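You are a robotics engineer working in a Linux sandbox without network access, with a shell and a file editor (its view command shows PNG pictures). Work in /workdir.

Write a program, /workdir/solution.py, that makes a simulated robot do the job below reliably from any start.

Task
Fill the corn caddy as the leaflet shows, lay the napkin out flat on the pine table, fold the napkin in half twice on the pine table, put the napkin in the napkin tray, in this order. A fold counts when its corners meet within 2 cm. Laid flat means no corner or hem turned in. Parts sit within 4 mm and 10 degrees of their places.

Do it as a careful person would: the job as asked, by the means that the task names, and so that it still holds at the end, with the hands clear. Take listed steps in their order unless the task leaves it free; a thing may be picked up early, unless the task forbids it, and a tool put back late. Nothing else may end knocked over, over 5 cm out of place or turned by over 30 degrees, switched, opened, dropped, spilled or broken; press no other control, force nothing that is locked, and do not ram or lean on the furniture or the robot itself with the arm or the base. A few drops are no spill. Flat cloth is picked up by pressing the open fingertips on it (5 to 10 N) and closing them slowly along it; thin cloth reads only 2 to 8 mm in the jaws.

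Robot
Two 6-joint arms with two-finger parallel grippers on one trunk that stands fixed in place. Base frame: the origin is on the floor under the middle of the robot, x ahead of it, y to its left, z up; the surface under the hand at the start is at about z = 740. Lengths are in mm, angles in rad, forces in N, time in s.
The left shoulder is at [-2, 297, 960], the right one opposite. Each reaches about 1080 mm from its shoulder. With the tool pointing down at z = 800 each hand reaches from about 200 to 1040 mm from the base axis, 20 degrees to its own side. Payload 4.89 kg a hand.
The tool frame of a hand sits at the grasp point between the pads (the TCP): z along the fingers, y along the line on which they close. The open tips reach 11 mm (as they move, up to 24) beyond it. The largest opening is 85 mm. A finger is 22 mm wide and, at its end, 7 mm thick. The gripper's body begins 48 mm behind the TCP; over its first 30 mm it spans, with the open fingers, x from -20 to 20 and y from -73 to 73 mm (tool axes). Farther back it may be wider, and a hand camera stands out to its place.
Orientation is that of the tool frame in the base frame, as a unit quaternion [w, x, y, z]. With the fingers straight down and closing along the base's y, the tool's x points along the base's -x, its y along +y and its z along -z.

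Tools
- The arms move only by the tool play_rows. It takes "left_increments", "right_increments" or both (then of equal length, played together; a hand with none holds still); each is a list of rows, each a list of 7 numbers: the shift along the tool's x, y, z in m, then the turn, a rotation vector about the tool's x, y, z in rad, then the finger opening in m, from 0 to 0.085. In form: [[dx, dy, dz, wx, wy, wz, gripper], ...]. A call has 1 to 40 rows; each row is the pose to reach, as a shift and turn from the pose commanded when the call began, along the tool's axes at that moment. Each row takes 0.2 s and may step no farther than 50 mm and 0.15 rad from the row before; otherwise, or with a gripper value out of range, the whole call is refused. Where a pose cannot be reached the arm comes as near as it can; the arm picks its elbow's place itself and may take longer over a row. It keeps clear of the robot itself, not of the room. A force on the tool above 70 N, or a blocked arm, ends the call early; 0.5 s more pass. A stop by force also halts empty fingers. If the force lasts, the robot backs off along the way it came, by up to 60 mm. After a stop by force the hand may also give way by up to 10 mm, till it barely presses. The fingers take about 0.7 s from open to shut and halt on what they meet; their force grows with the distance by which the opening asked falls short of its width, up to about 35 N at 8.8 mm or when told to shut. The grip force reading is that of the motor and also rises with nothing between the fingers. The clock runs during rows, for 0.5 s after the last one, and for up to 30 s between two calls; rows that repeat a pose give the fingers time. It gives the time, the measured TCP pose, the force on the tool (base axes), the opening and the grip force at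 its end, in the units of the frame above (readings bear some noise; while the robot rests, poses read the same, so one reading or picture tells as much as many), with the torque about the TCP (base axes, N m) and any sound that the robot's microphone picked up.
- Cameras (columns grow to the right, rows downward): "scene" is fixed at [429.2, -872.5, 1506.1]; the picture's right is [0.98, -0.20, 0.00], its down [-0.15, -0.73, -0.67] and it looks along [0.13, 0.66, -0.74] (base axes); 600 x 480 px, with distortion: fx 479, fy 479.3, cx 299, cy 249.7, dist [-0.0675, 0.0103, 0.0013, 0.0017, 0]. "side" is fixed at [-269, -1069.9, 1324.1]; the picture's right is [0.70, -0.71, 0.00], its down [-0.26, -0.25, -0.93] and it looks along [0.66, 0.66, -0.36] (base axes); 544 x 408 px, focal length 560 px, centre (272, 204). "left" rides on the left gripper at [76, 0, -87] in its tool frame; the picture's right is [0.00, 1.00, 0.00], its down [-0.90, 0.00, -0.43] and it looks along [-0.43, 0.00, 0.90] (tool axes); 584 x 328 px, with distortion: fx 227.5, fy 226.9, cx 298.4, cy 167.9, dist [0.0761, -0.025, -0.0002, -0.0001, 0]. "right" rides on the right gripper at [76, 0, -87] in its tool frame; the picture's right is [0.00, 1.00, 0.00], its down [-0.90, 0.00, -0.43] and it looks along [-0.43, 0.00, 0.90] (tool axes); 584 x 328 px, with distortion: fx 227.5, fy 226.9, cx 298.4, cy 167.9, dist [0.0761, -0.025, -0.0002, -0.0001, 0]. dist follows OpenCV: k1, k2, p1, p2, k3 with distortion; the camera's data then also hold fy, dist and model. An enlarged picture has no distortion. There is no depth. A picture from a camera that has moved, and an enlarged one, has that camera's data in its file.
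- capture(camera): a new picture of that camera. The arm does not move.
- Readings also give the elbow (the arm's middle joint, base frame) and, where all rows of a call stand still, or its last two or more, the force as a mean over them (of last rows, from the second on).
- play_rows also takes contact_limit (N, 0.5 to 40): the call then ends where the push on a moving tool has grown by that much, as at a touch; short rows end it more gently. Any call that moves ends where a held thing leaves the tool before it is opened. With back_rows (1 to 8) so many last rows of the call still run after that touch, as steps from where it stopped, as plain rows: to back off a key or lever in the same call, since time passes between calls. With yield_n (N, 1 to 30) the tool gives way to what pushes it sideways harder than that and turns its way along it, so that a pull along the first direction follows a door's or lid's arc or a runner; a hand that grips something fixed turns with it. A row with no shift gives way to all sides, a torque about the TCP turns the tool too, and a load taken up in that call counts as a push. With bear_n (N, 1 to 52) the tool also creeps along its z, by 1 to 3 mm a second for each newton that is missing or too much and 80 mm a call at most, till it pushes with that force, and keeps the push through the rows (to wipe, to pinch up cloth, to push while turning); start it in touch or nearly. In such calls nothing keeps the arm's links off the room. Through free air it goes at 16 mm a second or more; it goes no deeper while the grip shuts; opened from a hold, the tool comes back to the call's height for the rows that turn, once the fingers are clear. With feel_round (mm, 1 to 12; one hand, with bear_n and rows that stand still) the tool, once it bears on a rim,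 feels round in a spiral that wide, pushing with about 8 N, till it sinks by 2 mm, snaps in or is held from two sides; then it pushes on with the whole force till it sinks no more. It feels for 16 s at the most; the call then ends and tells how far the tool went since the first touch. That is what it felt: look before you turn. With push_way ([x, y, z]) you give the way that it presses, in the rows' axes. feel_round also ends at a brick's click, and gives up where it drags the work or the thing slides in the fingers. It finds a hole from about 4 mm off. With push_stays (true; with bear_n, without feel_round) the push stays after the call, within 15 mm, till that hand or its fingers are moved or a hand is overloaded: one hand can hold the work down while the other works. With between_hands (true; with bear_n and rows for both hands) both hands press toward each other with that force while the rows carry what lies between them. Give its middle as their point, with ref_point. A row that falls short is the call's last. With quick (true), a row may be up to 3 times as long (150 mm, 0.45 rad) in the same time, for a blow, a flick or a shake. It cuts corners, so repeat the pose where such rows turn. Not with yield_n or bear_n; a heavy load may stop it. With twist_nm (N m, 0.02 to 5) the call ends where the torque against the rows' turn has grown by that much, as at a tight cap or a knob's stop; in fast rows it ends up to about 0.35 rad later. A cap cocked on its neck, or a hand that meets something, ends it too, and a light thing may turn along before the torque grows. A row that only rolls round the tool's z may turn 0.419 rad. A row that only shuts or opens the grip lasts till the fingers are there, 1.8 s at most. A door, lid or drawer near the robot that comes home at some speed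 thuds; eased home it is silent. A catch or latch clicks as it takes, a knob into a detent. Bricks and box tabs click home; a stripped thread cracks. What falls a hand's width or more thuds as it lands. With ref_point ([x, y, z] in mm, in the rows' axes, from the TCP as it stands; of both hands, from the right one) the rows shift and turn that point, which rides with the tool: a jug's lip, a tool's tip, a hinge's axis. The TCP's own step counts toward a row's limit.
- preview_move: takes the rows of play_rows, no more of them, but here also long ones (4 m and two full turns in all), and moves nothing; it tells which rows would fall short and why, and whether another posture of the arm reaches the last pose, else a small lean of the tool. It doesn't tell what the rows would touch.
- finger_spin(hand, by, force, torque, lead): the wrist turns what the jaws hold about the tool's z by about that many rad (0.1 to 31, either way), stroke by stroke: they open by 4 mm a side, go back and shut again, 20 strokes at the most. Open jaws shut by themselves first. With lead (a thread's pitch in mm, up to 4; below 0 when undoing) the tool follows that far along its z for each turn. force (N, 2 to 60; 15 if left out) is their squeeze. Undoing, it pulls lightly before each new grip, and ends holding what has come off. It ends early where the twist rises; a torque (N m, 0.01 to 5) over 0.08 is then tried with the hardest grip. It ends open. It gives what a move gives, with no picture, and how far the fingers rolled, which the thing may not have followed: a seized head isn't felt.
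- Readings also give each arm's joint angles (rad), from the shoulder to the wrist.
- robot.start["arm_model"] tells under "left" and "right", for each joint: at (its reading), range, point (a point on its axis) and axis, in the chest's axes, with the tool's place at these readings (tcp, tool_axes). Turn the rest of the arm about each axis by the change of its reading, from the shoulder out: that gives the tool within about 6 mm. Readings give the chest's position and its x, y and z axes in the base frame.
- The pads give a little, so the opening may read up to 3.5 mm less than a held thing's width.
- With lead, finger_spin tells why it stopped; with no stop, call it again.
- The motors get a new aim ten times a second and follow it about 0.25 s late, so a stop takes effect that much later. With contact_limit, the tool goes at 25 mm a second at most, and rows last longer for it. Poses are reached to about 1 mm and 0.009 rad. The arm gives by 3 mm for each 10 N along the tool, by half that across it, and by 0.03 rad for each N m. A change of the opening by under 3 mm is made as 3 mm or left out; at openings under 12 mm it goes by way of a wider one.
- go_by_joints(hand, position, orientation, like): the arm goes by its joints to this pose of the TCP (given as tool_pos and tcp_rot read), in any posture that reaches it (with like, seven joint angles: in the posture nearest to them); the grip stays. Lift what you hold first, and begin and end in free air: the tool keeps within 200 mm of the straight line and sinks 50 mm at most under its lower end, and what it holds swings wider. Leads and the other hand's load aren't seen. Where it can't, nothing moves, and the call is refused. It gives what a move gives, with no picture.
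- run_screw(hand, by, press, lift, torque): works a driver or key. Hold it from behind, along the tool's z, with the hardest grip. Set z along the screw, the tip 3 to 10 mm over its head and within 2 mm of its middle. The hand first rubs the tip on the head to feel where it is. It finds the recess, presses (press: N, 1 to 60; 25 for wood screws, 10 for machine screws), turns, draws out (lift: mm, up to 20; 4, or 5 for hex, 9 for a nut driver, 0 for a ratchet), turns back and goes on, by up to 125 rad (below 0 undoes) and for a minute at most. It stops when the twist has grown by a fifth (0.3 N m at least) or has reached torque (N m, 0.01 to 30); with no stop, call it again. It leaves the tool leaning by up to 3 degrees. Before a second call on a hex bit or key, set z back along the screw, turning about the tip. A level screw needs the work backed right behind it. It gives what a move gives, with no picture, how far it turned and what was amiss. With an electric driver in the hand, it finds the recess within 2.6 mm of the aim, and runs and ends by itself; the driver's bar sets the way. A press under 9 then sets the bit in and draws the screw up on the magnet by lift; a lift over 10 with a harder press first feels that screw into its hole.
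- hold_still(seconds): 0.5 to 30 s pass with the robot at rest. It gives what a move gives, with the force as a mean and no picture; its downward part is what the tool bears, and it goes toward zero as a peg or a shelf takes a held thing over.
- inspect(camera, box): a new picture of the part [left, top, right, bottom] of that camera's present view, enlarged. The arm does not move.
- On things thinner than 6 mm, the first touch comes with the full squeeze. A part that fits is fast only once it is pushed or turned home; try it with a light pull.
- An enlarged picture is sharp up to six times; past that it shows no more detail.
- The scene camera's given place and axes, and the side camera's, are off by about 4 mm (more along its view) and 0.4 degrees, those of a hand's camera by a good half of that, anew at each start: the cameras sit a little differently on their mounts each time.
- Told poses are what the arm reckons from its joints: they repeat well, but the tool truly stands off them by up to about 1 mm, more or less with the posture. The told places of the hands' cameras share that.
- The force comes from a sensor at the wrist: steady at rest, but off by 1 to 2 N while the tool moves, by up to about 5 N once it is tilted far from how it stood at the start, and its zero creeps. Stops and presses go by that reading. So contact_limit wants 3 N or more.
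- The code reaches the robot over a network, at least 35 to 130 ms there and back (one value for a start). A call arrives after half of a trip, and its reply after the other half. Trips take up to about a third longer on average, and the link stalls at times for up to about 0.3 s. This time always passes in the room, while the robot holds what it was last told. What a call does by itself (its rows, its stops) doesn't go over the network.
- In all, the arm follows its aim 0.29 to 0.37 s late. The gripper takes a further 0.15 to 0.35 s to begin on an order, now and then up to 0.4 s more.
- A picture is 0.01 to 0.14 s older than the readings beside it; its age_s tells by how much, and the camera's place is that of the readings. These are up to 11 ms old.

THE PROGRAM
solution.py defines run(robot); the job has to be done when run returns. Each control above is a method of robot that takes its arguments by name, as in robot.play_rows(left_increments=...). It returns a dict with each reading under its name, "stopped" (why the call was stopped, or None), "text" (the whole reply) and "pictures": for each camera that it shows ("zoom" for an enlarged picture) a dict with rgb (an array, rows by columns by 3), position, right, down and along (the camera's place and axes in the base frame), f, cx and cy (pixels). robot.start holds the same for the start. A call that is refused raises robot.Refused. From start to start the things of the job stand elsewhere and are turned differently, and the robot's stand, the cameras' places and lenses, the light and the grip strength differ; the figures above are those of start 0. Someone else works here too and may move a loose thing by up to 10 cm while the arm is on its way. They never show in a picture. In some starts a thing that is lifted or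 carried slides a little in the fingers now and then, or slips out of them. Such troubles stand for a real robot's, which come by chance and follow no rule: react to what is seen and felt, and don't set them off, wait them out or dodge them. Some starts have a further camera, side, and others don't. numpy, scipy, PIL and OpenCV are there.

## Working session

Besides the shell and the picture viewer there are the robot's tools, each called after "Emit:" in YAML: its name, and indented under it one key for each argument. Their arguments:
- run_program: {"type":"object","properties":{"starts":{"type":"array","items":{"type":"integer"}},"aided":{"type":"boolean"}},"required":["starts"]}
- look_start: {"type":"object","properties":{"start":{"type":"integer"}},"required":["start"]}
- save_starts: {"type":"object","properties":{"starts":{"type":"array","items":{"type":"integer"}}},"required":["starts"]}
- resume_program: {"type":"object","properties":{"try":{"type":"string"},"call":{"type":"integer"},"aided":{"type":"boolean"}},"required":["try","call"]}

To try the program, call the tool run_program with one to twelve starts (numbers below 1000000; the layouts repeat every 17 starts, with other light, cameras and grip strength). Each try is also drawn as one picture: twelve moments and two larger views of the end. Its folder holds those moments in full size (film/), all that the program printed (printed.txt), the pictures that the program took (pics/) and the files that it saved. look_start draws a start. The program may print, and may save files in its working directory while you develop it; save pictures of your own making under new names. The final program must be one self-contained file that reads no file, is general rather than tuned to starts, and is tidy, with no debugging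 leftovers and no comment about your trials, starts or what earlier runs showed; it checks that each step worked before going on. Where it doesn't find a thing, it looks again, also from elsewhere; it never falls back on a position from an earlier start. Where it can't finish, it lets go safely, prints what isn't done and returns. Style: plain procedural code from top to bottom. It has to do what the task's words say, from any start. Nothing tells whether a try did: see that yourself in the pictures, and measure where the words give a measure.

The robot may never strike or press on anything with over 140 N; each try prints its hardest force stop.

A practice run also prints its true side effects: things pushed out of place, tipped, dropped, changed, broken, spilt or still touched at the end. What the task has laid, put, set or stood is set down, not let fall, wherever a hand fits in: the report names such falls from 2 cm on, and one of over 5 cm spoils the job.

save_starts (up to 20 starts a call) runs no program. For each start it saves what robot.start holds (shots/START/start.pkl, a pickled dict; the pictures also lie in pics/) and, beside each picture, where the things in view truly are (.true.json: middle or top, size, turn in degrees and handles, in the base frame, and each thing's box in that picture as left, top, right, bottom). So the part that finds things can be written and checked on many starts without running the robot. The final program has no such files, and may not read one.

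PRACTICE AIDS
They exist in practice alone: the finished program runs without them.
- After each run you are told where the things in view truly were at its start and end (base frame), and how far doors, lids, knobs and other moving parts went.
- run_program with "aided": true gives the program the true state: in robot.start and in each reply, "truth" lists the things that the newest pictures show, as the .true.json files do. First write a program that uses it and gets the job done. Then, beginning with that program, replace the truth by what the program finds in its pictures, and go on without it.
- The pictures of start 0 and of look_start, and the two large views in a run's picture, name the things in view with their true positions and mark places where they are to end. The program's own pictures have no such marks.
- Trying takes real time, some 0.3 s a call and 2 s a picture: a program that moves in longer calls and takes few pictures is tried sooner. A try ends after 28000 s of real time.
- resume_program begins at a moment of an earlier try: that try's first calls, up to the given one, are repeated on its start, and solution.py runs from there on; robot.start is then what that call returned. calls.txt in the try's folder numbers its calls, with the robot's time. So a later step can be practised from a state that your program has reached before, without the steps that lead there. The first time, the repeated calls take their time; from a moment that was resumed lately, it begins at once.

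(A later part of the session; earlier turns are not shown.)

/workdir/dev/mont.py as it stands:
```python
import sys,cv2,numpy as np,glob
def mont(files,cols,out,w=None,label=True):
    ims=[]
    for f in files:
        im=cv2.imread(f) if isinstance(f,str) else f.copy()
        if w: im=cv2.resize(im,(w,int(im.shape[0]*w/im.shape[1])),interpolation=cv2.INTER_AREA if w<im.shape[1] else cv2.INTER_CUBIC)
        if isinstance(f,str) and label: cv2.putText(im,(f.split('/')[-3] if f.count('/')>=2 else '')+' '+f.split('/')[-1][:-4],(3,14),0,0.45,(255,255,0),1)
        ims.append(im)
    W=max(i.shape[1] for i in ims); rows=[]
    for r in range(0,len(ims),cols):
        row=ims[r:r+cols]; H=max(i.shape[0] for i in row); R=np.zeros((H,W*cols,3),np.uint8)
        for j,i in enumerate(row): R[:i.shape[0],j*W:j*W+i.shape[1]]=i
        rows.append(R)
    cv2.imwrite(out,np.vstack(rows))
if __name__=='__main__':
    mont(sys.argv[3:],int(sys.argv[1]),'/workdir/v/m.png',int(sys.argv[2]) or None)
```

```bash
cd /workdir; sed -n 360,704p src/60_napkin.py; cat src/70_run.py
```

```text
def over_the_edge(span, length):
    """The legs that lower the hanging napkin in front of the table and start it back over the edge, so that its end trails."""
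    z = TABLE + TIP + length - 80
    return [in_lane(-25, z, span, -15, 3), in_lane(70, z + 10, span, -15, 3), in_lane(180, z - 15, span, -15, 3)]


def spread(points, inward, whole_side, heap):
    """Lifts the napkin by two points and drapes it along the lane. Gives the way it was drawn along x, or 0.

    Where the fingers can't reach under the table's edge, a whole near side is drawn back to hang over that edge.
    """
    along = unit(points[0] - points[1])
    way = -1 if whole_side and inward[0] > 0.5 and not room_to_scoop() and np.random.rand() < 0.8 else 1
    if not pinch(*points, 44 if heap else 40, 9, (3 * inward - 4 * along, 3 * inward + 4 * along)):
        lay_down_held()
        return 0
    centre, facing, span = hands_line()
    x, top, tilt = (416, 1095, 0) if way < 0 else (-25, 1100 if whole_side else 1185, -15)
    over = centre + 90 * inward
    over[0] = np.clip(over[0], state['edge'] + 35, state['edge'] + 370)
    held = carry([abreast(centre + 20 * inward, facing, span - 5, 830, rows=2), abreast(over, 0.7 * facing, span - 6, 1060),
                  in_lane(x, top, max(span - 7, 150), tilt)], step=70, turn=0.22, quick=True)
    if held and not whole_side:
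        glide([in_lane(x, top, SIDE - 5, tilt)], contact_limit=3)
        span = hands_line()[2] - 6
    if way < 0:
        legs = [in_lane(x, 1070, span - 4, rows=2), in_lane(38, 810, span - 3, -15), in_lane(-12, ON_TABLE + 9, span - 2, -20, 2)]
    else:
        end = 375 if heap else 400
        legs = over_the_edge(span - 4, 290 if whole_side else 340) + [
            in_lane(end - 40, 818, span - 3, -5), in_lane(end, 806, span - 2, rows=2), in_lane(end - 18, ON_TABLE + 2, span - 2, rows=3)]
    if not (held and carry(legs)):
        lay_down_held()
        return 0
    open_and_rise(44)
    return way


def end_hem(cloth, way, inset, least):
    """The ends, left one first, of a hem of that least length that faces `way` along x, and two points `inset` behind it to press on."""
    for _, a, b, straight in hems(cloth) if cloth['share'] > 0.48 else []:
        inward = left_of(unit(b - a))
        if -way * inward[0] > 0.8 and dist(a, b) > least and straight > 0.8:
            ends = []
            for p, q in ((a, b), (b, a))[::-way]:
                along, off = (cloth['outline'] - p) @ unit(q - p), (cloth['outline'] - p) @ inward
                ends.append(p + inward * np.median(off[(along > 10) & (along < 40) & (off < 40)]))
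            ends = np.array(ends) + cloth['origin']
            lines = [p + inset * inward + np.arange(18, 60, 2)[:, None] * unit(q - p) for p, q in (ends, ends[::-1])]
            return ends, [line[np.argmax(clearance(line) > 16)] for line in lines]
    return None


def turn_over(ends, points):
    """Takes the near hem by its faces, which creases nothing, and lays the napkin down on its other side."""
    y, span, end = state['lane'][1], min(dist(*ends), SIDE) - 38, min(388, 762 - state['edge'])
    if not splay_to_scoop(y, span):
        return 0
    if not (slide_to_edge(ends, *points, y, 4) is not None and take_by_faces(y, span) and
            carry([in_lane(35, 812, span, 20, 2), in_lane(70, 1030, span, 8), in_lane(-25, 1135, span, -15)], step=70, quick=True) and
            carry(over_the_edge(span, SIDE - 18) + [in_lane(end - 48, 826, span, -24), in_lane(end, 779, span, -30, 3)])):
        lay_down_held()
        return 0
    let_slide_out(towards(0), 30)
    return 1


def draw_back(cloth):
    """Draws a napkin that hangs over the table's edge back on to the table by its far corners."""
    hem = end_hem(cloth, 1, 12, 260)
    if hem:
        (centre, facing, _), lane = line_of(*hem[1]), state['lane']
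        slide(*hem[1], -facing, np.array([lane[0] + 175 - centre[0], np.clip(lane[1] - centre[1], -30, 30)]), 6)
        rise()


def shortfalls(cloth, sheet):
    """The places where the hem of a nearly open napkin is turned in, each with the way from there to where it belongs."""
    outline, found = cloth['outline'] + cloth['origin'], []
    rim, short = sheet['rim'].reshape(-1, 2), -sheet['excess'].ravel()
    while 6.5 < short.max() < 21 and len(found) < 4:
        place = rim[short.argmax()]
        crease = outline[dist(outline, place).argmin()]
        found.append((crease, unit(place - crease) * (short.max() + 1)))
        short[dist(rim, place) < 70] = 0
    return found


def stroke_out(crease, way):
    """Pushes a turned-up bit of the hem over outwards with the side of the shut fingertips, and smooths it down."""
    depth, out = dist(way, 0), unit(way)
    path = np.array([at_height(crease + (front - 11) * out, ON_TABLE + up) for front, up in
                     ((-depth - 11, -1), (4 - 0.8 * depth, -1), (0, 0.4 * depth - 1), (depth + 6, 0.15 * depth))])
    hand, other = HANDS if crease[1] > state['lane'][1] else HANDS[::-1]
    log('STROKE', crease.round(), way.round(), room_at(path[:, :2]).min().round())  #dev
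    if room_at(path[:, :2]).min() > 12:
        hurry([{other: aside(other, 1000), hand: (at_height(path[0], 870), down(wrap(heading(out), 180)), 0)}, {hand: (path[0] + 12 * UP,)}])
        glide([{hand: (p,)} for p in path], contact_limit=8)
        peek('stroke', hand)  #dev
        glide([{hand: (at_height(pose(hand)[0], ON_TABLE - 4),)}], contact_limit=4)
        rise()


def flaws(sheet):
    """How far the worst hem, and the worst corner, of the uppermost layer falls short."""
    short = np.clip(-sheet['excess'], 0, None)
    return short[:, 2:-2].max(), (short[:, 0] - np.hypot(short[:, 2], np.roll(short[:, -3], 1))).max()


def lay_flat(way):
    """Spreads the napkin, which was last drawn `way` along x, until it is seen to lie flat in the lane. Gives its sheet, or None.

    A hem that trails comes out flat, so the passes go end for end; when that gains nothing, a side is taken instead.
    """
    misses, turns, share, stroked = 0, 0, 0, False
    while state['now']['clock'] < PATIENCE:
        cloth = find_napkin()
        if cloth and (way < 0 or cloth['share'] > 0.93) and cloth['outline'][:, 0].min() + cloth['origin'][0] < state['edge'] + 4:
            draw_back(cloth)
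            cloth = find_napkin()
        if cloth is None:
            return None
        if dev_late(): return None  #dev
        sheet = top_layer(cloth)
        hem, corner = flaws(sheet) if sheet else (SIDE, SIDE)
        if hem < 9 and corner < 6.5 and cloth['share'] > 0.95 and hands_for(*midline(sheet)):
            return sheet
        if sheet and not stroked and shortfalls(cloth, sheet):
            for crease, short in shortfalls(cloth, sheet):
                stroke_out(crease, short)
            stroked = True
            continue
        stuck = turns > 2 or turns > 1 and cloth['share'] < share + 0.03
        near = room_to_scoop() and not stuck and end_hem(cloth, -1, 24, 250 if cloth['share'] < 0.78 else 334)
        narrow = cloth['share'] > 0.78 and not end_hem(cloth, -1, 24, 334)
        choice = near or choose_hem(cloth, way, stuck and way or narrow)
        heap, choice = not choice, choice or choose_tips(cloth, way)
        log('TURN' if near else 'PASS', choice and not near and (choice[1].round(1), bool(choice[2]), heap))  #dev
        if not choice or misses >= 2:
            fetch(cloth)
            way, misses = 0, 0
        else:
            way = turn_over(*near) if near else spread(*choice, heap)
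            misses = 0 if way else misses + 1
        turns, share, stroked = (turns + 1 if way else 3) if near else 0, cloth['share'], False
    return None


# ---------------------------------------------------------------- folding the napkin and putting it away

def midline(sheet):
    """The two points, near one first, at which the flat napkin is pinched for its first fold."""
    near, far = sheet['rim'][[1, 3], 12]
    insets = 15 - np.minimum(sheet['excess'][[1, 3], 12], 0)
    return near + insets[0] * unit(far - near), far - insets[1] * unit(far - near)


def corners_of(cloth):
    """The corners of the folded napkin: near left, near right, far right and far left."""
    box = box_of(cloth) + cloth['origin']
    near, far = np.split(box[np.argsort(box[:, 0])], 2)
    return np.array([*near[np.argsort(-near[:, 1])], *far[np.argsort(far[:, 1])]])


def within(box, k, onward, backward):
    """The point that lies so far along the two sides of the box from its corner `k`."""
    return box[k] + onward * unit(box[(k + 1) % 4] - box[k]) + backward * unit(box[k - 1] - box[k])


def fold_over(facing, ahead, end, run, taut, bite, lean):
    """With the fold line `bite` deep in the fingers: lifts the napkin clear and draws it down along `ahead` to `end`."""
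    centre, was, span = hands_line()
    hang = ON_TABLE + SIDE / 2 - bite
    start, tilt = end - run * ahead, -lean * np.sign(ahead @ towards(facing))
    held = carry([abreast(centre, was, span - 1, 800, rows=2), abreast(centre, was, span - 1, 860, rows=2),
                  abreast(centre, was, taut, hang + 18, rows=2),
                  abreast(start, facing, taut, hang + 18, rows=4), abreast(start, facing, taut, hang + 10, rows=2)])
    if held and carry([abreast(start + 0.3 * run * ahead, facing, taut, hang - 32, rows=3, tilt=0.4 * tilt),
                       abreast(end - 0.3 * run * ahead, facing, taut, 795, tilt=0.85 * tilt),
                       abreast(end - 30 * ahead, facing, taut, 778, rows=2, tilt=tilt),
                       abreast(end, facing, taut, ON_TABLE + 5, rows=2, tilt=tilt)]):
        let_slide_out(ahead, lean)
    else:
        lay_down_held()


def half_gap(half):
    """How far the upper corners of the halved napkin are from those beneath, going by how the lower layer stands out."""
    rim, excess = half['rim'], half['excess']
    along = unit(rim[2, -1] - rim[2, 0])
    gaps = []
    for skew, end, hem, fold in (((rim[0, 0] - rim[2, -1]) @ along, excess[3, 21], excess[0, 2], np.median(excess[2, 15:23])),
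                                 ((rim[2, 0] - rim[0, -1]) @ along, excess[1, 3], excess[0, 22], np.median(excess[2, 2:10]))):
        gaps.append(np.hypot(end if end > 3 else max(skew - 3, 0), hem if hem > 3 else 2 * max(fold, 0)))
    log('gap', np.round(gaps), np.round([half['beyond'], flaws(half)[1]]))  #dev
    return max(gaps)


def first_fold(sheet):
    """Folds the flat napkin over the midline that runs away from the robot. Gives its corners if they meet."""
    points, state['bearing'] = midline(sheet), {'right': (180, 0)}
    along = unit(points[0] - points[1])
    if not pinch(*points, 42, 12, (-4 * along, 4 * along)):
        return lay_down_held()
    end = state['lane'] + (-38, -50)
    end[1] = min(end[1], ARM_AXIS['right'][1] + np.sqrt(876 ** 2 - (end[0] + 100) ** 2) - 220)
    fold_over(90, towards(-90), end, 220, hands_line()[2] + SIDE - 32 - dist(*points), 17, 30)
    cloth = look_at_napkin(end + (8, 70), 110, TABLE + 4)
    half = cloth and top_layer(cloth, 1, sheet['red_corner'])
    return corners_of(cloth) if half and half_gap(half) < 13 and half['beyond'] < 25 and flaws(half)[1] < 11 and half['excess'][2, [0, -1]].min() > -8 else None


def quarter_gap(quarter, mirrored=False):
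    """How far apart the four corners of the folded napkin are, going by how the lower layers stand out round the top one."""
    excess = quarter['excess'][[0, 3, 2, 1], ::-1] if mirrored else quarter['excess']
    lengthwise = max(excess[3, 19:22].max(), 0) + 2 * max(excess[1, 3:6].mean() + 1, 0)
    crosswise = max(excess[0, 3:6].max(), 0) + max(excess[2, 19:22].max() + 1, 0)
    log('gap', np.round([excess[3, 19:22].max(), excess[1, 3:6].mean(), excess[0, 3:6].max(), excess[2, 19:22].max(), quarter['beyond'], np.hypot(lengthwise, crosswise)]))  #dev
    return np.hypot(lengthwise, crosswise)


def overhang_end(box, red_corner):
    """Slides the halved napkin till its near end is seen to overhang the table's edge. Gives its corners then."""
    for attempt in range(3):
        box = slide_to_edge(box, within(box, 0, 18, 29), within(box, 1, 29, 18))
        rise()
        cloth = box is not None and look_at_napkin(box.mean(0), 110, TABLE + 4)
        half = cloth and top_layer(cloth, 1, red_corner)
        if not half:
            return None
        box = half['rim'][:, -1]
        log('overhang', (state['edge'] - box[:2, 0]).round())  #dev
        if np.abs(state['edge'] - OVERHANG - box[:2, 0]).max() < 6 + attempt:
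            break
    return box


def fold_end_over(box, red_corner):
    """Takes the near end of the halved napkin by its faces and lays it on the far end. Gives the middle of the result."""
    box = overhang_end(box, red_corner)
    if box is None:
        return None
    hurry([abreast(box[:2].mean(0) + (60, 0), 0, 240, 950, 85)])
    if not take_by_faces(box[:2, 1].mean(), dist(*box[:2]) - 32):
        return lay_down_held()
    (centre, _, span), (end, facing, _) = hands_line(), line_of(box[3], box[2])
    way = end - 20 * towards(facing) - centre
    if not carry([abreast(centre + f * way, f * facing, span + 5, TABLE + TIP + z, None, rows, tilt) for f, z, tilt, rows in
                  ((0.1, 50, 24, 2), (0.43, 147, 10, 4), (0.53, 147, 0, 2), (0.72, 112, -15, 3), (0.87, 65, -25, 3), (1, 15, -30, 3))]):
        return lay_down_held()
    let_slide_out(towards(facing), 30)
    return end - (SIDE / 4, 0)


def fold_by_midline(box):
    """Folds the halved napkin over its short midline, for want of room at the table's edge. Gives the middle of the result.

    The right hand pinches at the folded edge. The left one shuts on the open edge while the right one
    drags the napkin along, so that the table doesn't hold the lower layer back.
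    """
    left, right = box[[0, 3]].mean(0), box[[1, 2]].mean(0)
    along, opening = unit(right - left), 51
    if not come_down(left + 19 * along, right - 12 * along, opening):
        return lay_down_held()
    press_shut(['right'], 10, ['left'])
    p, q = pose('left')[0], pose('right')[0]
    glide([at_rest()] + [{'left': (p + at_height(6 * k * along, 0), None, gap), 'right': (q + at_height((6 * k + 3) * along, 0),)}
                         for k, gap in enumerate([opening] + closing(opening), 1)] + [at_rest()], bear_n=14)
    fold_over(0, towards(180), state['lane'] + (-120, 10), 300, hands_line()[2] - 1, 22, 30)
    return state['lane'] + (-50, 10)


def second_fold(box, red_corner):
    """Folds the halved napkin again, with the fold towards the robot. Gives its corners if they meet."""
    at = fold_end_over(box, red_corner) if room_to_scoop() else fold_by_midline(box)
    cloth = at is not None and look_at_napkin(at, 50, TABLE + 7)
    quarter = cloth and top_layer(cloth, 2, -red_corner if room_to_scoop() else red_corner)
    return corners_of(cloth) if quarter and quarter_gap(quarter) < 14.5 else None


def take_first_fold(box):
    """Turns the folded napkin so that its first fold overhangs the table's edge, and takes that by its faces."""
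    box = slide_to_edge(np.roll(box, -1, 0), within(box, 0, 20, 32), within(box, 2, 31, 20))
    return box is not None and take_by_faces(box[1, 1] + 82, 134, 5)


def shove_up_fold(box):
    """Holds the folded napkin down with one finger of each hand while the other shoves its last fold up against it."""
    inward = at_height(left_of(unit(box[1] - box[0])), 0)
    if come_down(within(box, 0, 16, 12), within(box, 1, 12, 16), 36, 4, 6):
        glide([{h: (pose(h)[0] + inward * (36 - max(gap, 6)) / 2, None, gap) for h in HANDS} for gap in [36] + closing(36)], bear_n=8)
    return all(holding(h) for h in HANDS)


def tray_path(span, way, back, splay):
    """The legs that draw the hanging napkin into the tray, `way` along it from `back` behind its middle, and then rise from it."""
    tray, facing = state['tray']['p'][:2], heading(state['tray']['R'][:, 0])
    state['bearing'] = {hand: (0, splay) for hand in HANDS}
    return [abreast(tray + forward * way * towards(facing), facing, span, z, None, rows, -way * lean) for forward, z, lean, rows in
            ((-back - 5, 975, 28, 1), (-back, 938, 28, 3), (-back * 0.6 - 8, 920, 28, 2), (-42, 888, 24, 2), (4, 838, 20, 2),
             (46, 800, 16, 2), (68, ON_TABLE + 15, 15, 2), (78, ON_TABLE + 110, 6, 1))]


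def into_tray(box, red_corner):
    """Draws the folded napkin in over the tray's rim, which keeps its free edges straight. Tells whether it lies folded there."""
    if not (find_tray() and (take_first_fold(box) if room_to_scoop() else shove_up_fold(box))):
        return lay_down_held()
    centre, was, span = hands_line()
    tray, facing = state['tray']['p'][:2], heading(state['tray']['R'][:, 0])
    lift = [abreast(centre + (25, 0), was, span, 815, rows=2, tilt=22), abreast(centre + (110, 0), was, span, 975, tilt=15)]
    options = [(way, back, splay) for way, back in ((1, 140), (1, 115), (-1, 140), (-1, 115), (1, 90)) for splay in (0, -15)]
    way, back, splay = next(((way, back, splay) for way, back, splay in options if
                             playable(lift[1:] + tray_path(span - 5, way, back + 12, splay))), options[-2])
    log('way', way, back, splay)  #dev
    ahead, path = way * towards(facing), tray_path(span, way, back, splay)
    if not (carry(lift + path[:2]) and carry(path[2:-1])):
        return lay_down_held()
    let_slide_out(ahead, 15, 30)
    (x, y), side = red_corner, towards(facing + 90)
    red_corner, hems_side = (y * ahead - way * x * side, -ahead) if room_to_scoop() else (way * x * ahead + y * side, side)
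    cloth = look_at_napkin(tray, 50, TABLE + 13)
    quarter = cloth and top_layer(cloth, 2, red_corner, hems_side)
    return bool(quarter and quarter_gap(quarter, way > 0) < 17.5 and
                beside(state['tray'], cloth['outline'] + cloth['origin']).max() < 0)


def put_napkin_away():
    """Lays the napkin flat, folds it twice and puts it in the tray, starting over when a step fails. Gives what is not done."""
    state['lane'] = np.array([state['edge'] + 230, state['caddy']['p'][1] + 320])
    if not find_tray():
        return 'the tray was not found, and the napkin was left alone'
    for attempt in range(6):
        sheet = lay_flat(-1 if attempt else 0)
        if sheet is None:
            return 'the napkin is not laid flat, folded or put in its tray'
        log('FOLD1')  #dev
        half = first_fold(sheet)
        if half is not None: log('FOLD2')  #dev
        quarter = None if half is None else second_fold(half, sheet['red_corner'])
        if quarter is not None: log('TRAY')  #dev
        if quarter is not None and into_tray(quarter, sheet['red_corner']):
            return None
    return 'the napkin is not neatly folded in its tray'


# ---------------------------------------------------------------- the job

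def park_left():
    hurry([{'left': (at_height(pose('left')[0], 1080),)}, {'left': ((420, 430, 1080), down(-20), 85)}])


def empty_seats():
    return 'the caddy lacks: ' + ', '.join(SEATS[k][0] for k in range(len(SEATS)) if k not in state['seated'])


def do_job():
    """Takes the steps in their order, and gives what is not done."""
    park_left()
    if not any(find_caddy() and calibrate() for attempt in range(4)):
        return 'the caddy was not found, so nothing was begun'
    if not fill_caddy():
        return empty_seats() + '; the napkin was left alone'
    log('CADDY', round(time.time() - state['t0'])); state['caddy_done'] = state['now']['clock']  #dev
    undone = [put_napkin_away()]
    log('RESULT', undone[0])  #dev
    park_left()
    if not (check_seats() or fill_caddy()):
        undone.append(empty_seats())
    return '; '.join(filter(None, undone))


def set_down_and_clear():
    """Lowers each hand that grips something till it touches, opens it, and raises both."""
    for hand in HANDS:
        if 0.6 < width(hand) and state['opening'][hand] < width(hand) - 0.5:
            glide([{hand: (at_height(pose(hand)[0], ON_TABLE),)}], contact_limit=5)
            glide([{hand: (None, None, min(width(hand) + 25, 85)), 'rows': 4}])
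    rise(950)


def run(robot):
    state.clear()
    state.update(robot=robot, now=robot.start, seated=[], loose=[], board=[], failed=[], bearing={})
    state['opening'] = {hand: min(width(hand), 85) for hand in HANDS}
    state['lenses'] = {hand: (robot.start['pictures'][hand], pose(hand)) for hand in HANDS}
    state['mount'] = {hand: np.zeros(6) for hand in HANDS}
    state.update(truth=robot.start.get('truth'), t0=time.time())  #dev
    try:
        undone = do_job()
    except (robot.Refused, ValueError, IndexError, cv2.error) as error:
        import traceback; log('CRASH', traceback.format_exc())  #dev
        undone = f'the job was broken off ({error})'
    set_down_and_clear()
    print('Not done: ' + undone if undone else 'Done: the caddy is filled and the napkin lies folded in its tray.')
```

```bash
cd /workdir; cat src/10_base.py; cat dev/devtools.py dev/f1.py dev/n2.py; cat dev/maps.py
```

```text
"""Fills the corn caddy, then spreads the napkin, folds it twice and lays it in its tray.

Lengths are in mm and angles in degrees, in the base frame.
"""
import re
import time  #dev

import cv2
import numpy as np
from scipy import ndimage
from scipy.spatial.transform import Rotation

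TABLE = 740.0                       # height of the table top
TIP = 24.0                          # shut fingertips reach this far beyond the TCP
HANDS = ('left', 'right')
ARM_AXIS = {'left': np.array([60.0, 420.0]), 'right': np.array([60.0, -420.0])}
UP = np.array([0.0, 0.0, 1.0])

state = {}                          # the robot, its newest readings and what has been found


# ---------------------------------------------------------------- geometry

def unit(v):
    return np.asarray(v, float) / (np.linalg.norm(v, axis=-1, keepdims=True) + 1e-12)


def dist(a, b):
    return np.linalg.norm(np.subtract(a, b), axis=-1)


def heading(v):
    return np.degrees(np.arctan2(v[1], v[0]))


def towards(angle):
    return np.array([np.cos(np.radians(angle)), np.sin(np.radians(angle))])


def left_of(u):
    return np.stack([-u[..., 1], u[..., 0]], -1)


def wrap(angle, period=360):
    return (angle + period / 2) % period - period / 2


def at_height(p, z):
    return np.array([p[0], p[1], z], float)


def turned(axis, angle):
    return Rotation.from_rotvec(unit(axis) * np.radians(angle)).as_matrix()


def down(yaw, tilt=0):
    """The tool pointing down with its camera on the side opposite `yaw`; `tilt` swings the fingers towards `yaw`."""
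    return turned(UP, yaw) @ np.diag([-1.0, 1.0, -1.0]) @ turned([0, 1, 0], -tilt)


# ---------------------------------------------------------------- moving

def act(name, **args):
    reply = getattr(state['robot'], name)(**args)
    if 'left_tool_pos' in reply:
        state['now'] = reply
    if 'truth' in reply: state['truth'] = reply['truth']  #dev
    if reply.get('stopped'): log('stopped', name, reply['stopped'][:230])  #dev
    return reply


def pose(hand):
    w, x, y, z = state['now'][hand + '_tcp_rot']
    return np.array(state['now'][hand + '_tool_pos'], float), Rotation.from_quat([x, y, z, w]).as_matrix()


def width(hand):
    return state['now'][hand + '_width']


def track_of(legs, step, turn):
    """Cuts legs into rows. A leg maps a hand to (place, axes, opening), None for unchanged; 'rows' is its least length."""
    hands = [h for h in HANDS if any(h in leg for leg in legs)]
    last = {h: (*pose(h), state['opening'][h]) for h in hands}
    track = []
    for leg in legs:
        goal, spin, rows = {}, {}, leg.get('rows', 1)
        for h in hands:
            asked = (*leg.get(h, ()), None, None, None)
            goal[h] = [old if new is None else np.array(new, float) for old, new in zip(last[h], asked)]
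            spin[h] = Rotation.from_matrix(last[h][1].T @ goal[h][1]).as_rotvec()
            rows = max(rows, int(np.ceil(max(dist(goal[h][0], last[h][0]) / step, np.linalg.norm(spin[h]) / turn))))
        for f in np.arange(1, rows + 1) / rows:
            track.append({h: (last[h][0] + (goal[h][0] - last[h][0]) * f,
                              last[h][1] @ Rotation.from_rotvec(spin[h] * f).as_matrix(),
                              last[h][2] + (goal[h][2] - last[h][2]) * f) for h in hands})
        last = goal
    return track


def increments(track):
    rows = {}
    for h in track[0]:
        p, R = pose(h)
        rows[h + '_increments'] = [[*(R.T @ (row[h][0] - p) / 1000).tolist(),
                                    *Rotation.from_matrix(R.T @ row[h][1]).as_rotvec().tolist(),
                                    float(np.clip(row[h][2], 0, 85)) / 1000] for row in track]
    return rows


def glide(legs, step=45, turn=0.135, carrying=False, **options):
    """Plays the legs and tells whether they ran to their end, passing over a few rows that are out of reach.

    Only a hand that is carrying stops for a lost hold.
    """
    track, missed = track_of(legs, step, turn), 0
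    while track:
        far = any(dist(track[0][h][0], pose(h)[0]) > 1.08 * step or
                  Rotation.from_matrix(pose(h)[1].T @ track[0][h][1]).magnitude() > 1.08 * turn for h in track[0])
        if far:
            track = track_of([track[0]], step, turn) + track[1:]
        part = track[:40]
        reply = act('play_rows', **increments(part), **options)
        stopped, short = reply['stopped'], re.search(r'out of reach.*', reply['text'])
        if short: log('FELL', info(), short.group()[42:190])  #dev
        row = re.search(r'row (\d+)', stopped or (short.group() if short else ''))
        done = min(int(row.group(1)), len(part)) if row else len(part)
        for h, (_, _, opening) in part[done - 1].items():
            state['opening'][h] = float(opening)
        missed += bool(short)
        if missed > 4 or stopped and (carrying or 'left the tool' not in stopped):
            return False
        track = track[done - bool(stopped and done > 1):]
    return True


def playable(legs):
    reply = act('preview_move', **increments(track_of(legs, 4000, 7)))
    return not any(reply.get(hand + ' hand would fall short') for hand in HANDS)


def hurry(legs, **options):
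    return glide(legs, step=100, turn=0.3, quick=True, **options)


# ---------------------------------------------------------------- pictures

def capture(camera):
    return act('capture', camera=camera)['pictures'][camera]


def enlarge(camera, box):
    return act('inspect', camera=camera, box=[int(round(b)) for b in box])['pictures']['zoom']


def lens(pic):
    K = np.array([[pic['f'], 0, pic['cx']], [0, pic.get('fy', pic['f']), pic['cy']], [0, 0, 1.0]])
    return K, np.array(pic.get('dist', [0.0] * 5), float), np.array([pic['right'], pic['down'], pic['along']], float)


def project(pic, points):
    K, d, axes = lens(pic)
    c = (np.asarray(points, float) - pic['position']) @ axes.T
    z = np.maximum(c[..., 2], 1e-3)
    x, y = c[..., 0] / z, c[..., 1] / z
    r2 = np.minimum(x * x + y * y, 3.0)
    k = 1 + d[0] * r2 + d[1] * r2 * r2
    u = x * k + 2 * d[2] * x * y + d[3] * (r2 + 2 * x * x)
    v = y * k + d[2] * (r2 + 2 * y * y) + 2 * d[3] * x * y
    return np.stack([K[0, 0] * u + K[0, 2], K[1, 1] * v + K[1, 2]], -1)


def top_map(pic, centre, half=300, z=TABLE + 2):
    """The picture redrawn from straight above at 1 mm a pixel, where it has data, and the place of its first pixel."""
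    g = np.arange(-half, half, dtype=float)
    X, Y = np.meshgrid(centre[0] + g, centre[1] + g)
    px = project(pic, np.dstack([X, Y, np.full_like(X, z)])).astype(np.float32)
    h, w = pic['rgb'].shape[:2]
    seen = (px[..., 0] > 0) & (px[..., 0] < w - 1) & (px[..., 1] > 0) & (px[..., 1] < h - 1)
    return cv2.remap(pic['rgb'], px[..., 0], px[..., 1], cv2.INTER_LINEAR), seen, np.array(centre[:2], float) - half


def disc(r):
    return cv2.getStructuringElement(cv2.MORPH_ELLIPSE, (2 * r + 1, 2 * r + 1))


def smooth(img, sigma):
    return cv2.GaussianBlur(np.float32(img), (0, 0), sigma)


def grow(mask, r):
    return cv2.distanceTransform(np.uint8(~(mask > 0)), cv2.DIST_L2, 5) <= r


def local_mean(img, where, sigma):
    if not where.any():
        return np.zeros_like(img)
    return (smooth(img * where, sigma) + 1e-3 * img[where].mean()) / (smooth(where, sigma) + 1e-3)


def sample(img, points):
    p = np.round(points).astype(int)
    return img[np.clip(p[..., 1], 0, img.shape[0] - 1), np.clip(p[..., 0], 0, img.shape[1] - 1)]


import json, os
STARTS={(600,0):0,(555,78):1,(560,-1):2,(560,20):3,(554,83):4,(547,122):5,(558,54):6,(553,91):7,(556,72):8,(640,119):9,(560,8):10,(560,4):11,(561,15):12,(560,-8):13,(643,106):14,(557,60):15,(620,-22):16}
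def startno(robot):
    p=robot.start['left_tool_pos']
    return STARTS[min(STARTS,key=lambda k:np.hypot(k[0]-p[0],k[1]-p[1]))]
def log(*a):
    open('log.txt','a').write('%.1f '%state['now']['clock']+' '.join(map(str,a))+'\n')
def info():
    return str([np.round(pose(h)[0]).astype(int).tolist() for h in HANDS]).replace(' ','')+' '+str([width(h) for h in HANDS])
def truth(name):
    return [t for t in state.get('truth') or [] if t['name']==name]
def gaps():
    n=truth('napkin')
    if not n: return None
    k=np.array(n[0]['own_corners'])
    return [round(float(dist(k[i],k[j]))) for i,j in ((0,1),(2,3),(1,2),(3,0),(0,2),(1,3))]
def layers():
    n=truth('napkin')
    if not n: return ''
    k=np.array(n[0]['own_corners']); g=gaps()
    if max(g)<70: return 'Q%d '%max(g)+str((k-np.r_[k[:,:2].mean(0),740]).round().astype(int).tolist()).replace(' ','')
    for pairs in (((0,1),(2,3)),((1,2),(3,0))):
        if max(dist(k[i],k[j]) for i,j in pairs)<70:
            return 'H '+str([(k[i]-k[j]).round().astype(int).tolist() for i,j in sorted(pairs,key=lambda p:-k[p[0],0])]).replace(' ','')
    return 'z '+str([int(p[2]-740) for p in k]).replace(' ','') if n[0]['lies_open']>.88 else ''
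def dev_view(rgb,seen,o,c):
    n=truth('napkin'); state['k']=state.get('k',0)+1; state['true_corners']=np.array(n[0]['own_corners']) if n else None
    np.savez_compressed('map%02d.npz'%state['k'],rgb=rgb,seen=seen,o=o,true=np.array(n[0]['own_corners']) if n else 0,open=n[0]['lies_open'] if n else 0)
    if not c: log('VIEW',state['k'],'none'); return
    fs=top_layer(c,0) if c['share']>.8 else None
    log('VIEW %d=%.2f'%(state['k'],c['share']),'(%.2f)'%n[0]['lies_open'] if n and c['share']>.88 else '','f%d/%d'%flaws(fs) if fs else '',layers(),'real',round(time.time()-state['t0']))
def dev_tray(t,low):
    q=[x for x in truth('napkin tray') if 'top' in x]
    log('tray',t['p'][:2].round(),'met %.2f'%t['met'],q and (t['p'][:2]-q[0]['top'][:2]).round(1),'lane',state['lane'].round(),'width',round(2*(state['lane'][1]-low)))
def dev_late():
    return time.time()-state['t0']>state.get('limit',1e9)
def begin(robot):
    state.update(robot=robot,now=robot.start,truth=robot.start.get('truth'),t0=time.time())
    state['opening']={h:(lambda w:0 if w<15 else min(w,85))(robot.start[h+'_width']) for h in HANDS}
    if all(h in robot.start['pictures'] for h in HANDS): state['lenses']={h:(robot.start['pictures'][h],pose(h)) for h in HANDS}
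    state['mount']={h:np.zeros(6) for h in HANDS}; state['bearing']={}
def shot(tag):
    p=enlarge('left',[150,100,446,270]); cv2.imwrite('s%02d_%s.jpg'%(state['k'],tag),p['rgb'][...,::-1])
def scene_shot(tag):
    m=hands_line()[0]; u=project(state['robot'].start['pictures']['scene'],at_height(m,830))
    p=enlarge('scene',[u[0]-80,u[1]-64,u[0]+80,u[1]+64]); cv2.imwrite('c%02d_%s.jpg'%(state['k'],tag),p['rgb'][...,::-1])
def corner_shots(c,fs):
    import pickle; pic=capture('right'); out=[]
    for q in fs['corners']:
        u=project(pic,at_height(q,741)); u=np.clip(u,(56,32),(527,295)); out.append(enlarge('right',[u[0]-55,u[1]-31,u[0]+55,u[1]+31]))
    pickle.dump((out,fs['rim'],state['true_corners']),open('corners%02d.pkl'%state['k'],'wb'))
def peek(tag,hand='left'):
    state['n']=state.get('n',0)+1
    p=enlarge(hand,[170,95,426,250]); cv2.imwrite('p%02d_%s.jpg'%(state['n'],tag),p['rgb'][...,::-1]); n=truth('napkin'); log(tag,info(),n and str((np.array(n[0]['own_corners'])-np.r_[hands_line()[0],740]).round().astype(int).tolist()).replace(' ',''),round(time.time()-state['t0']))
def resumed():
    p=pose('right')[0]; state['lane']=p[:2]+(0,52)
    rgb,seen,o=top_map(state['robot'].start['pictures']['zoom'],state['lane']); c=cloth_map(rgb,seen); c['origin']=o
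    return c
def tray_view():
    t=state['tray'][0]
    hurry([{'right':(at_height(state['lane']+(0,-200),1000),down(90),85),'left':([t[0],t[1]+52,1050],down(-90),85)},{'left':()}])
    rgb,seen,o=top_map(enlarge('left',[105,0,490,216]),t,z=748.); c=cloth_map(rgb,seen); c and c.update(origin=o); dev_view(rgb,seen,o,c)
def counter(tag):
    for k in range(1000):
        try: os.mkdir('/tmp/%s_%d'%(tag,k)); return k
        except FileExistsError: pass
def scene(robot,no):
    import glob
    begin(robot); state['lenses']={h:(capture(h),pose(h)) for h in HANDS}
    layout(no)
def layout(no):
    import glob
    t=[json.load(open(f)) for k in (no,no+17,no+34) for f in glob.glob(f'/workdir/shots/{k}/pics/*.true.json')]; t=sum([x if isinstance(x,list) else x.get('things',x) for x in t],[])
    get=lambda n,k:[x for x in t if x['name']==n and k in x][0]
    mk=lambda kind,x,extra=0:thing(kind,at_height(x['centre'],TABLE),turned(UP,x['yaw']+extra))
    state['edge']=get('pine table','top')['top'][0]-395
    state['tray']=mk('tray',get('napkin tray','centre')); state['tray']['R']=turned(UP,wrap(get('napkin tray','centre')['yaw'],90))
    state['caddy']=mk('caddy',get('corn caddy','centre')); state['board']=[mk('board',get('seasoning board','centre'))]
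    low=max(b['p'][1]+np.abs(b['R'][1])@footprint(b) for b in (state['caddy'],*state['board'])); tray=state['tray']
    state['lane']=np.array([state['edge']+230,(low+tray['p'][1]-np.abs(tray['R'][1])@footprint(tray))/2])
    log('scene',no,state['edge'],state['lane'].round(),tray['p'][:2],round(heading(tray['R'][:,0])))
def rel():
    n=truth('napkin')
    return n and str((np.array(n[0]['own_corners'])-(state['edge'],round(state['lane'][1]),740)).round().astype(int).tolist()).replace(' ','')
job=run
def run(robot):
    global dev_late
    dev_late=lambda: time.time()-state['t0']>4300
    try: job(robot)
    finally:
        state['kept']=[p for p in state.get('kept',[]) if p['clock']<state.get('caddy_done',1e9)]; dev_save()
import inspect as _i
def run_preview(robot):
    scene(robot,1); state.update(up=2,most=99); hurry([in_lane(160,1000,320)]); real={h:pose(h) for h in HANDS}; now=dict(state['now'])
    for no in (5,9,10,11,13,14,16,4,1,15):
        state['now']=now
        try: layout(no)
        except IndexError: log('scene',no,'unknown'); continue
        one(robot,real)
def one(robot,real):
    global look_at_napkin, find_tray, peek
    lane=state['lane'].copy()
    class V:
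        def __init__(s): s.now=dict(state['now'])
        def ask(s,a,keep):
            rows={}
            for h in HANDS:
                p,R=pose(h); r=np.array(a.get(h+'_increments') or [[0]*7]*len(a.get('left_increments') or a['right_increments']))
                r=r[::-1][::keep][::-1]; P,Q=real[h]
                way=[(at_height((P+p)/2,max(p[2],950)),Q),(p,R)]+[(p+R@x[:3]*1000,R@Rotation.from_rotvec(x[3:6]).as_matrix()) for x in r]
                rows[h+'_increments']=[[*(Q.T@(u-P)/1000).tolist(),*Rotation.from_matrix(Q.T@U).as_rotvec().tolist(),0.02] for u,U in way]
                rows[h]=way
            return robot.preview_move(**{k:v for k,v in rows.items() if k not in HANDS}),rows
        def preview_move(s,**a):
            r,rows=s.ask(a,1)
            for l in r['text'].split('\n'):
                if 'fall short' in l:
                    k=int(re.search(r'\(row (\d+)',l).group(1))-1; h=l.split()[0]; log('   pre',h,rows[h][k][0].round(),l[l.index('(row'):].split('; no')[0].split('; ano')[0])
            return r
        def play_rows(s,**a):
            r,rows=s.ask(a,1 if len(a.get('left_increments') or a['right_increments'])<30 else 2)
            for l in r['text'].split('\n'):
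                if 'fall short' in l:
                    k=int(re.search(r'\(row (\d+)',l).group(1))-1; h=l.split()[0]
                    if k>1: log('SHORT',[f.function for f in _i.stack()[3:7] if f.function not in ('glide','hurry','carry')][0],h,rows[h][k][0].round(),l[l.index('(row'):].split('; no')[0].split('; ano')[0])
            n=dict(s.now)
            for h in HANDS:
                p,R=rows[h][-1]; q=Rotation.from_matrix(R).as_quat(); n[h+'_tool_pos']=p; n[h+'_tcp_rot']=[q[3],*q[:3]]
                if a.get(h+'_increments'): n[h+'_width']=max(a[h+'_increments'][-1][6]*1000,2.5)
            n['stopped']=None; n['text']=''; s.now=n; return n
    state['robot']=V()
    src=[3,7,8,9,10]; base='044_start6'; o=np.array([584,-45])
    if not room_to_scoop(): src=[1,2,3,4,5,6,7,8]; base='044_start11'; o=np.array([433,-4])
    def look_at_napkin(at,back=128,z=0):
        look_down(HANDS[int(at[1] < state['lane'][1] + 150)],at,back)
        if not src: return None
        d=np.load('/workdir/runs/%s/map%02d.npz'%(base,src.pop(0))); c=cloth_map(d['rgb'],d['seen'],not src); c['origin']=d['o']+lane-o; return c
    def find_tray(): state['lane']=lane.copy(); return True
    peek=lambda *a:0
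    log('RESULT',put_napkin_away())

def dev_keep(pic): pass
def run(robot):
    begin(robot); no=startno(robot)
    if no==1: return run_preview(robot)
    state.update(seated=list(range(7)),loose=[],board=[],failed=[],limit=1900,most=22)
    hurry([{'left':([420,430,1080],down(-20),85)}])
    any(find_caddy() and calibrate() for k in range(3)); survey()
    log('RESULT',put_napkin_away())
import numpy as np,cv2,sys,glob
sys.path.insert(0,'/workdir/dev')
from mont import mont
# maps.py RUN cols W start:first[:last] ...
run=sys.argv[1]; cols=int(sys.argv[2]); W=int(sys.argv[3]); ims=[]
for a in sys.argv[4:]:
    s,*r=a.split(':'); r=[int(x) for x in r] or [1]
    for k in range(r[0],(r[1] if len(r)>1 else r[0]+cols-1)+1):
        try: d=np.load(f'runs/{run}_start{s}/map{k:02d}.npz')
        except Exception: ims.append(np.zeros((500,540,3),np.uint8)); continue
        im=np.ascontiguousarray(d['rgb'][50:550,30:570,::-1])
        im=np.uint8(np.clip(im*(200/np.percentile(im,95)),0,255))
        if np.ndim(d['true']):
            for i,q in enumerate(d['true']): cv2.circle(im,tuple((q[:2]-d['o']-(30,50)).astype(int)),6,[(255,0,0),(0,200,0),(0,0,0),(255,255,0)][i],-1)
        cv2.putText(im,f'{s}:{k} {float(d["open"]):.2f}',(5,490),0,1,(255,255,255),2); ims.append(im)
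mont(ims,cols,'v/m.png',W)
```

```bash
cd /workdir; grep -vE "^\S+ (pinch|lifted)" runs/053_start48/log.txt | sed -n '/CADDY/,$p' | cut -c1-200 | head -60; python3 dev/maps.py 053 8 240 48:1:16 47:9:24 44:9:24
```

```text
315.2 CADDY 819
321.1 tray [387. 363.] met 0.48 [-1.2  0.8] lane [481.  18.] width 434
323.2 VIEW 1=0.22    real 838
323.2 PASS (array([-0.7,  0.7]), False, True)
340.2 stopped play_rows stopped in row 2 (right hand): the force on the tool changed by as much as was asked; the commanded pose now lies on the row's line, as far along as the tool got
352.3 VIEW 2=0.53    real 1082
352.3 PASS (array([0.3, 0.9]), False, False)
366.0 stopped play_rows stopped in row 2 (left hand): the force on the tool changed by as much as was asked; the commanded pose now lies on the row's line, as far along as the tool got
376.3 VIEW 3=0.79    real 1259
376.3 TURN False
378.6 VIEW 4=0.79    real 1272
378.6 PASS (array([1., 0.]), True, False)
402.9 VIEW 5=0.84    real 1435
402.9 TURN False
405.2 VIEW 6=0.84    real 1447
405.2 PASS (array([1., 0.]), True, False)
427.0 VIEW 7=0.80    real 1594
427.0 TURN False
429.2 VIEW 8=0.80    real 1607
429.2 PASS (array([-1., -0.]), True, False)
457.3 stopped play_rows stopped in row 4 (left hand): the held thing left the tool; the commanded pose is now the measured one
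479.1 VIEW 9=0.74    real 1937
479.1 TURN False
481.3 VIEW 10=0.74    real 1949
481.3 PASS (array([-1. ,  0.2]), True, False)
494.0 stopped play_rows stopped in row 4 (right hand): the held thing left the tool; the commanded pose is now the measured one
520.8 VIEW 11=0.67    real 2241
520.8 TURN False
523.1 VIEW 12=0.67    real 2254
523.1 PASS (array([ 1. , -0.1]), True, False)
549.6 VIEW 13=0.81    real 2414
549.6 TURN False
551.9 VIEW 14=0.81    real 2426
551.9 PASS (array([ 1., -0.]), True, False)
581.0 VIEW 15=0.79    real 2616
581.0 TURN False
583.2 VIEW 16=0.79    real 2628
583.2 PASS (array([ 1. , -0.1]), True, False)
603.9 VIEW 17=0.82    real 2742
603.9 TURN False
606.2 VIEW 18=0.82    real 2753
606.2 PASS (array([ 1., -0.]), True, False)
632.8 VIEW 19=0.84    real 2897
632.8 TURN False
636.0 VIEW 20=0.84    real 2907
636.0 PASS (array([-1., -0.]), True, False)
649.0 stopped play_rows stopped in row 4 (right hand): the held thing left the tool; the commanded pose is now the measured one
676.2 VIEW 21=0.69    real 3182
676.2 TURN False
678.6 VIEW 22=0.69    real 3195
678.6 PASS (array([ 1., -0.]), True, False)
706.6 VIEW 23=0.81    real 3319
706.6 TURN False
708.8 VIEW 24=0.81    real 3331
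708.8 PASS (array([ 1. , -0.1]), True, False)
741.4 VIEW 25=0.82    real 3503
741.4 TURN False
743.7 VIEW 26=0.82    real 3515
743.7 PASS (array([ 1. , -0.1]), True, False)
764.1 VIEW 27=0.86    real 3615
```

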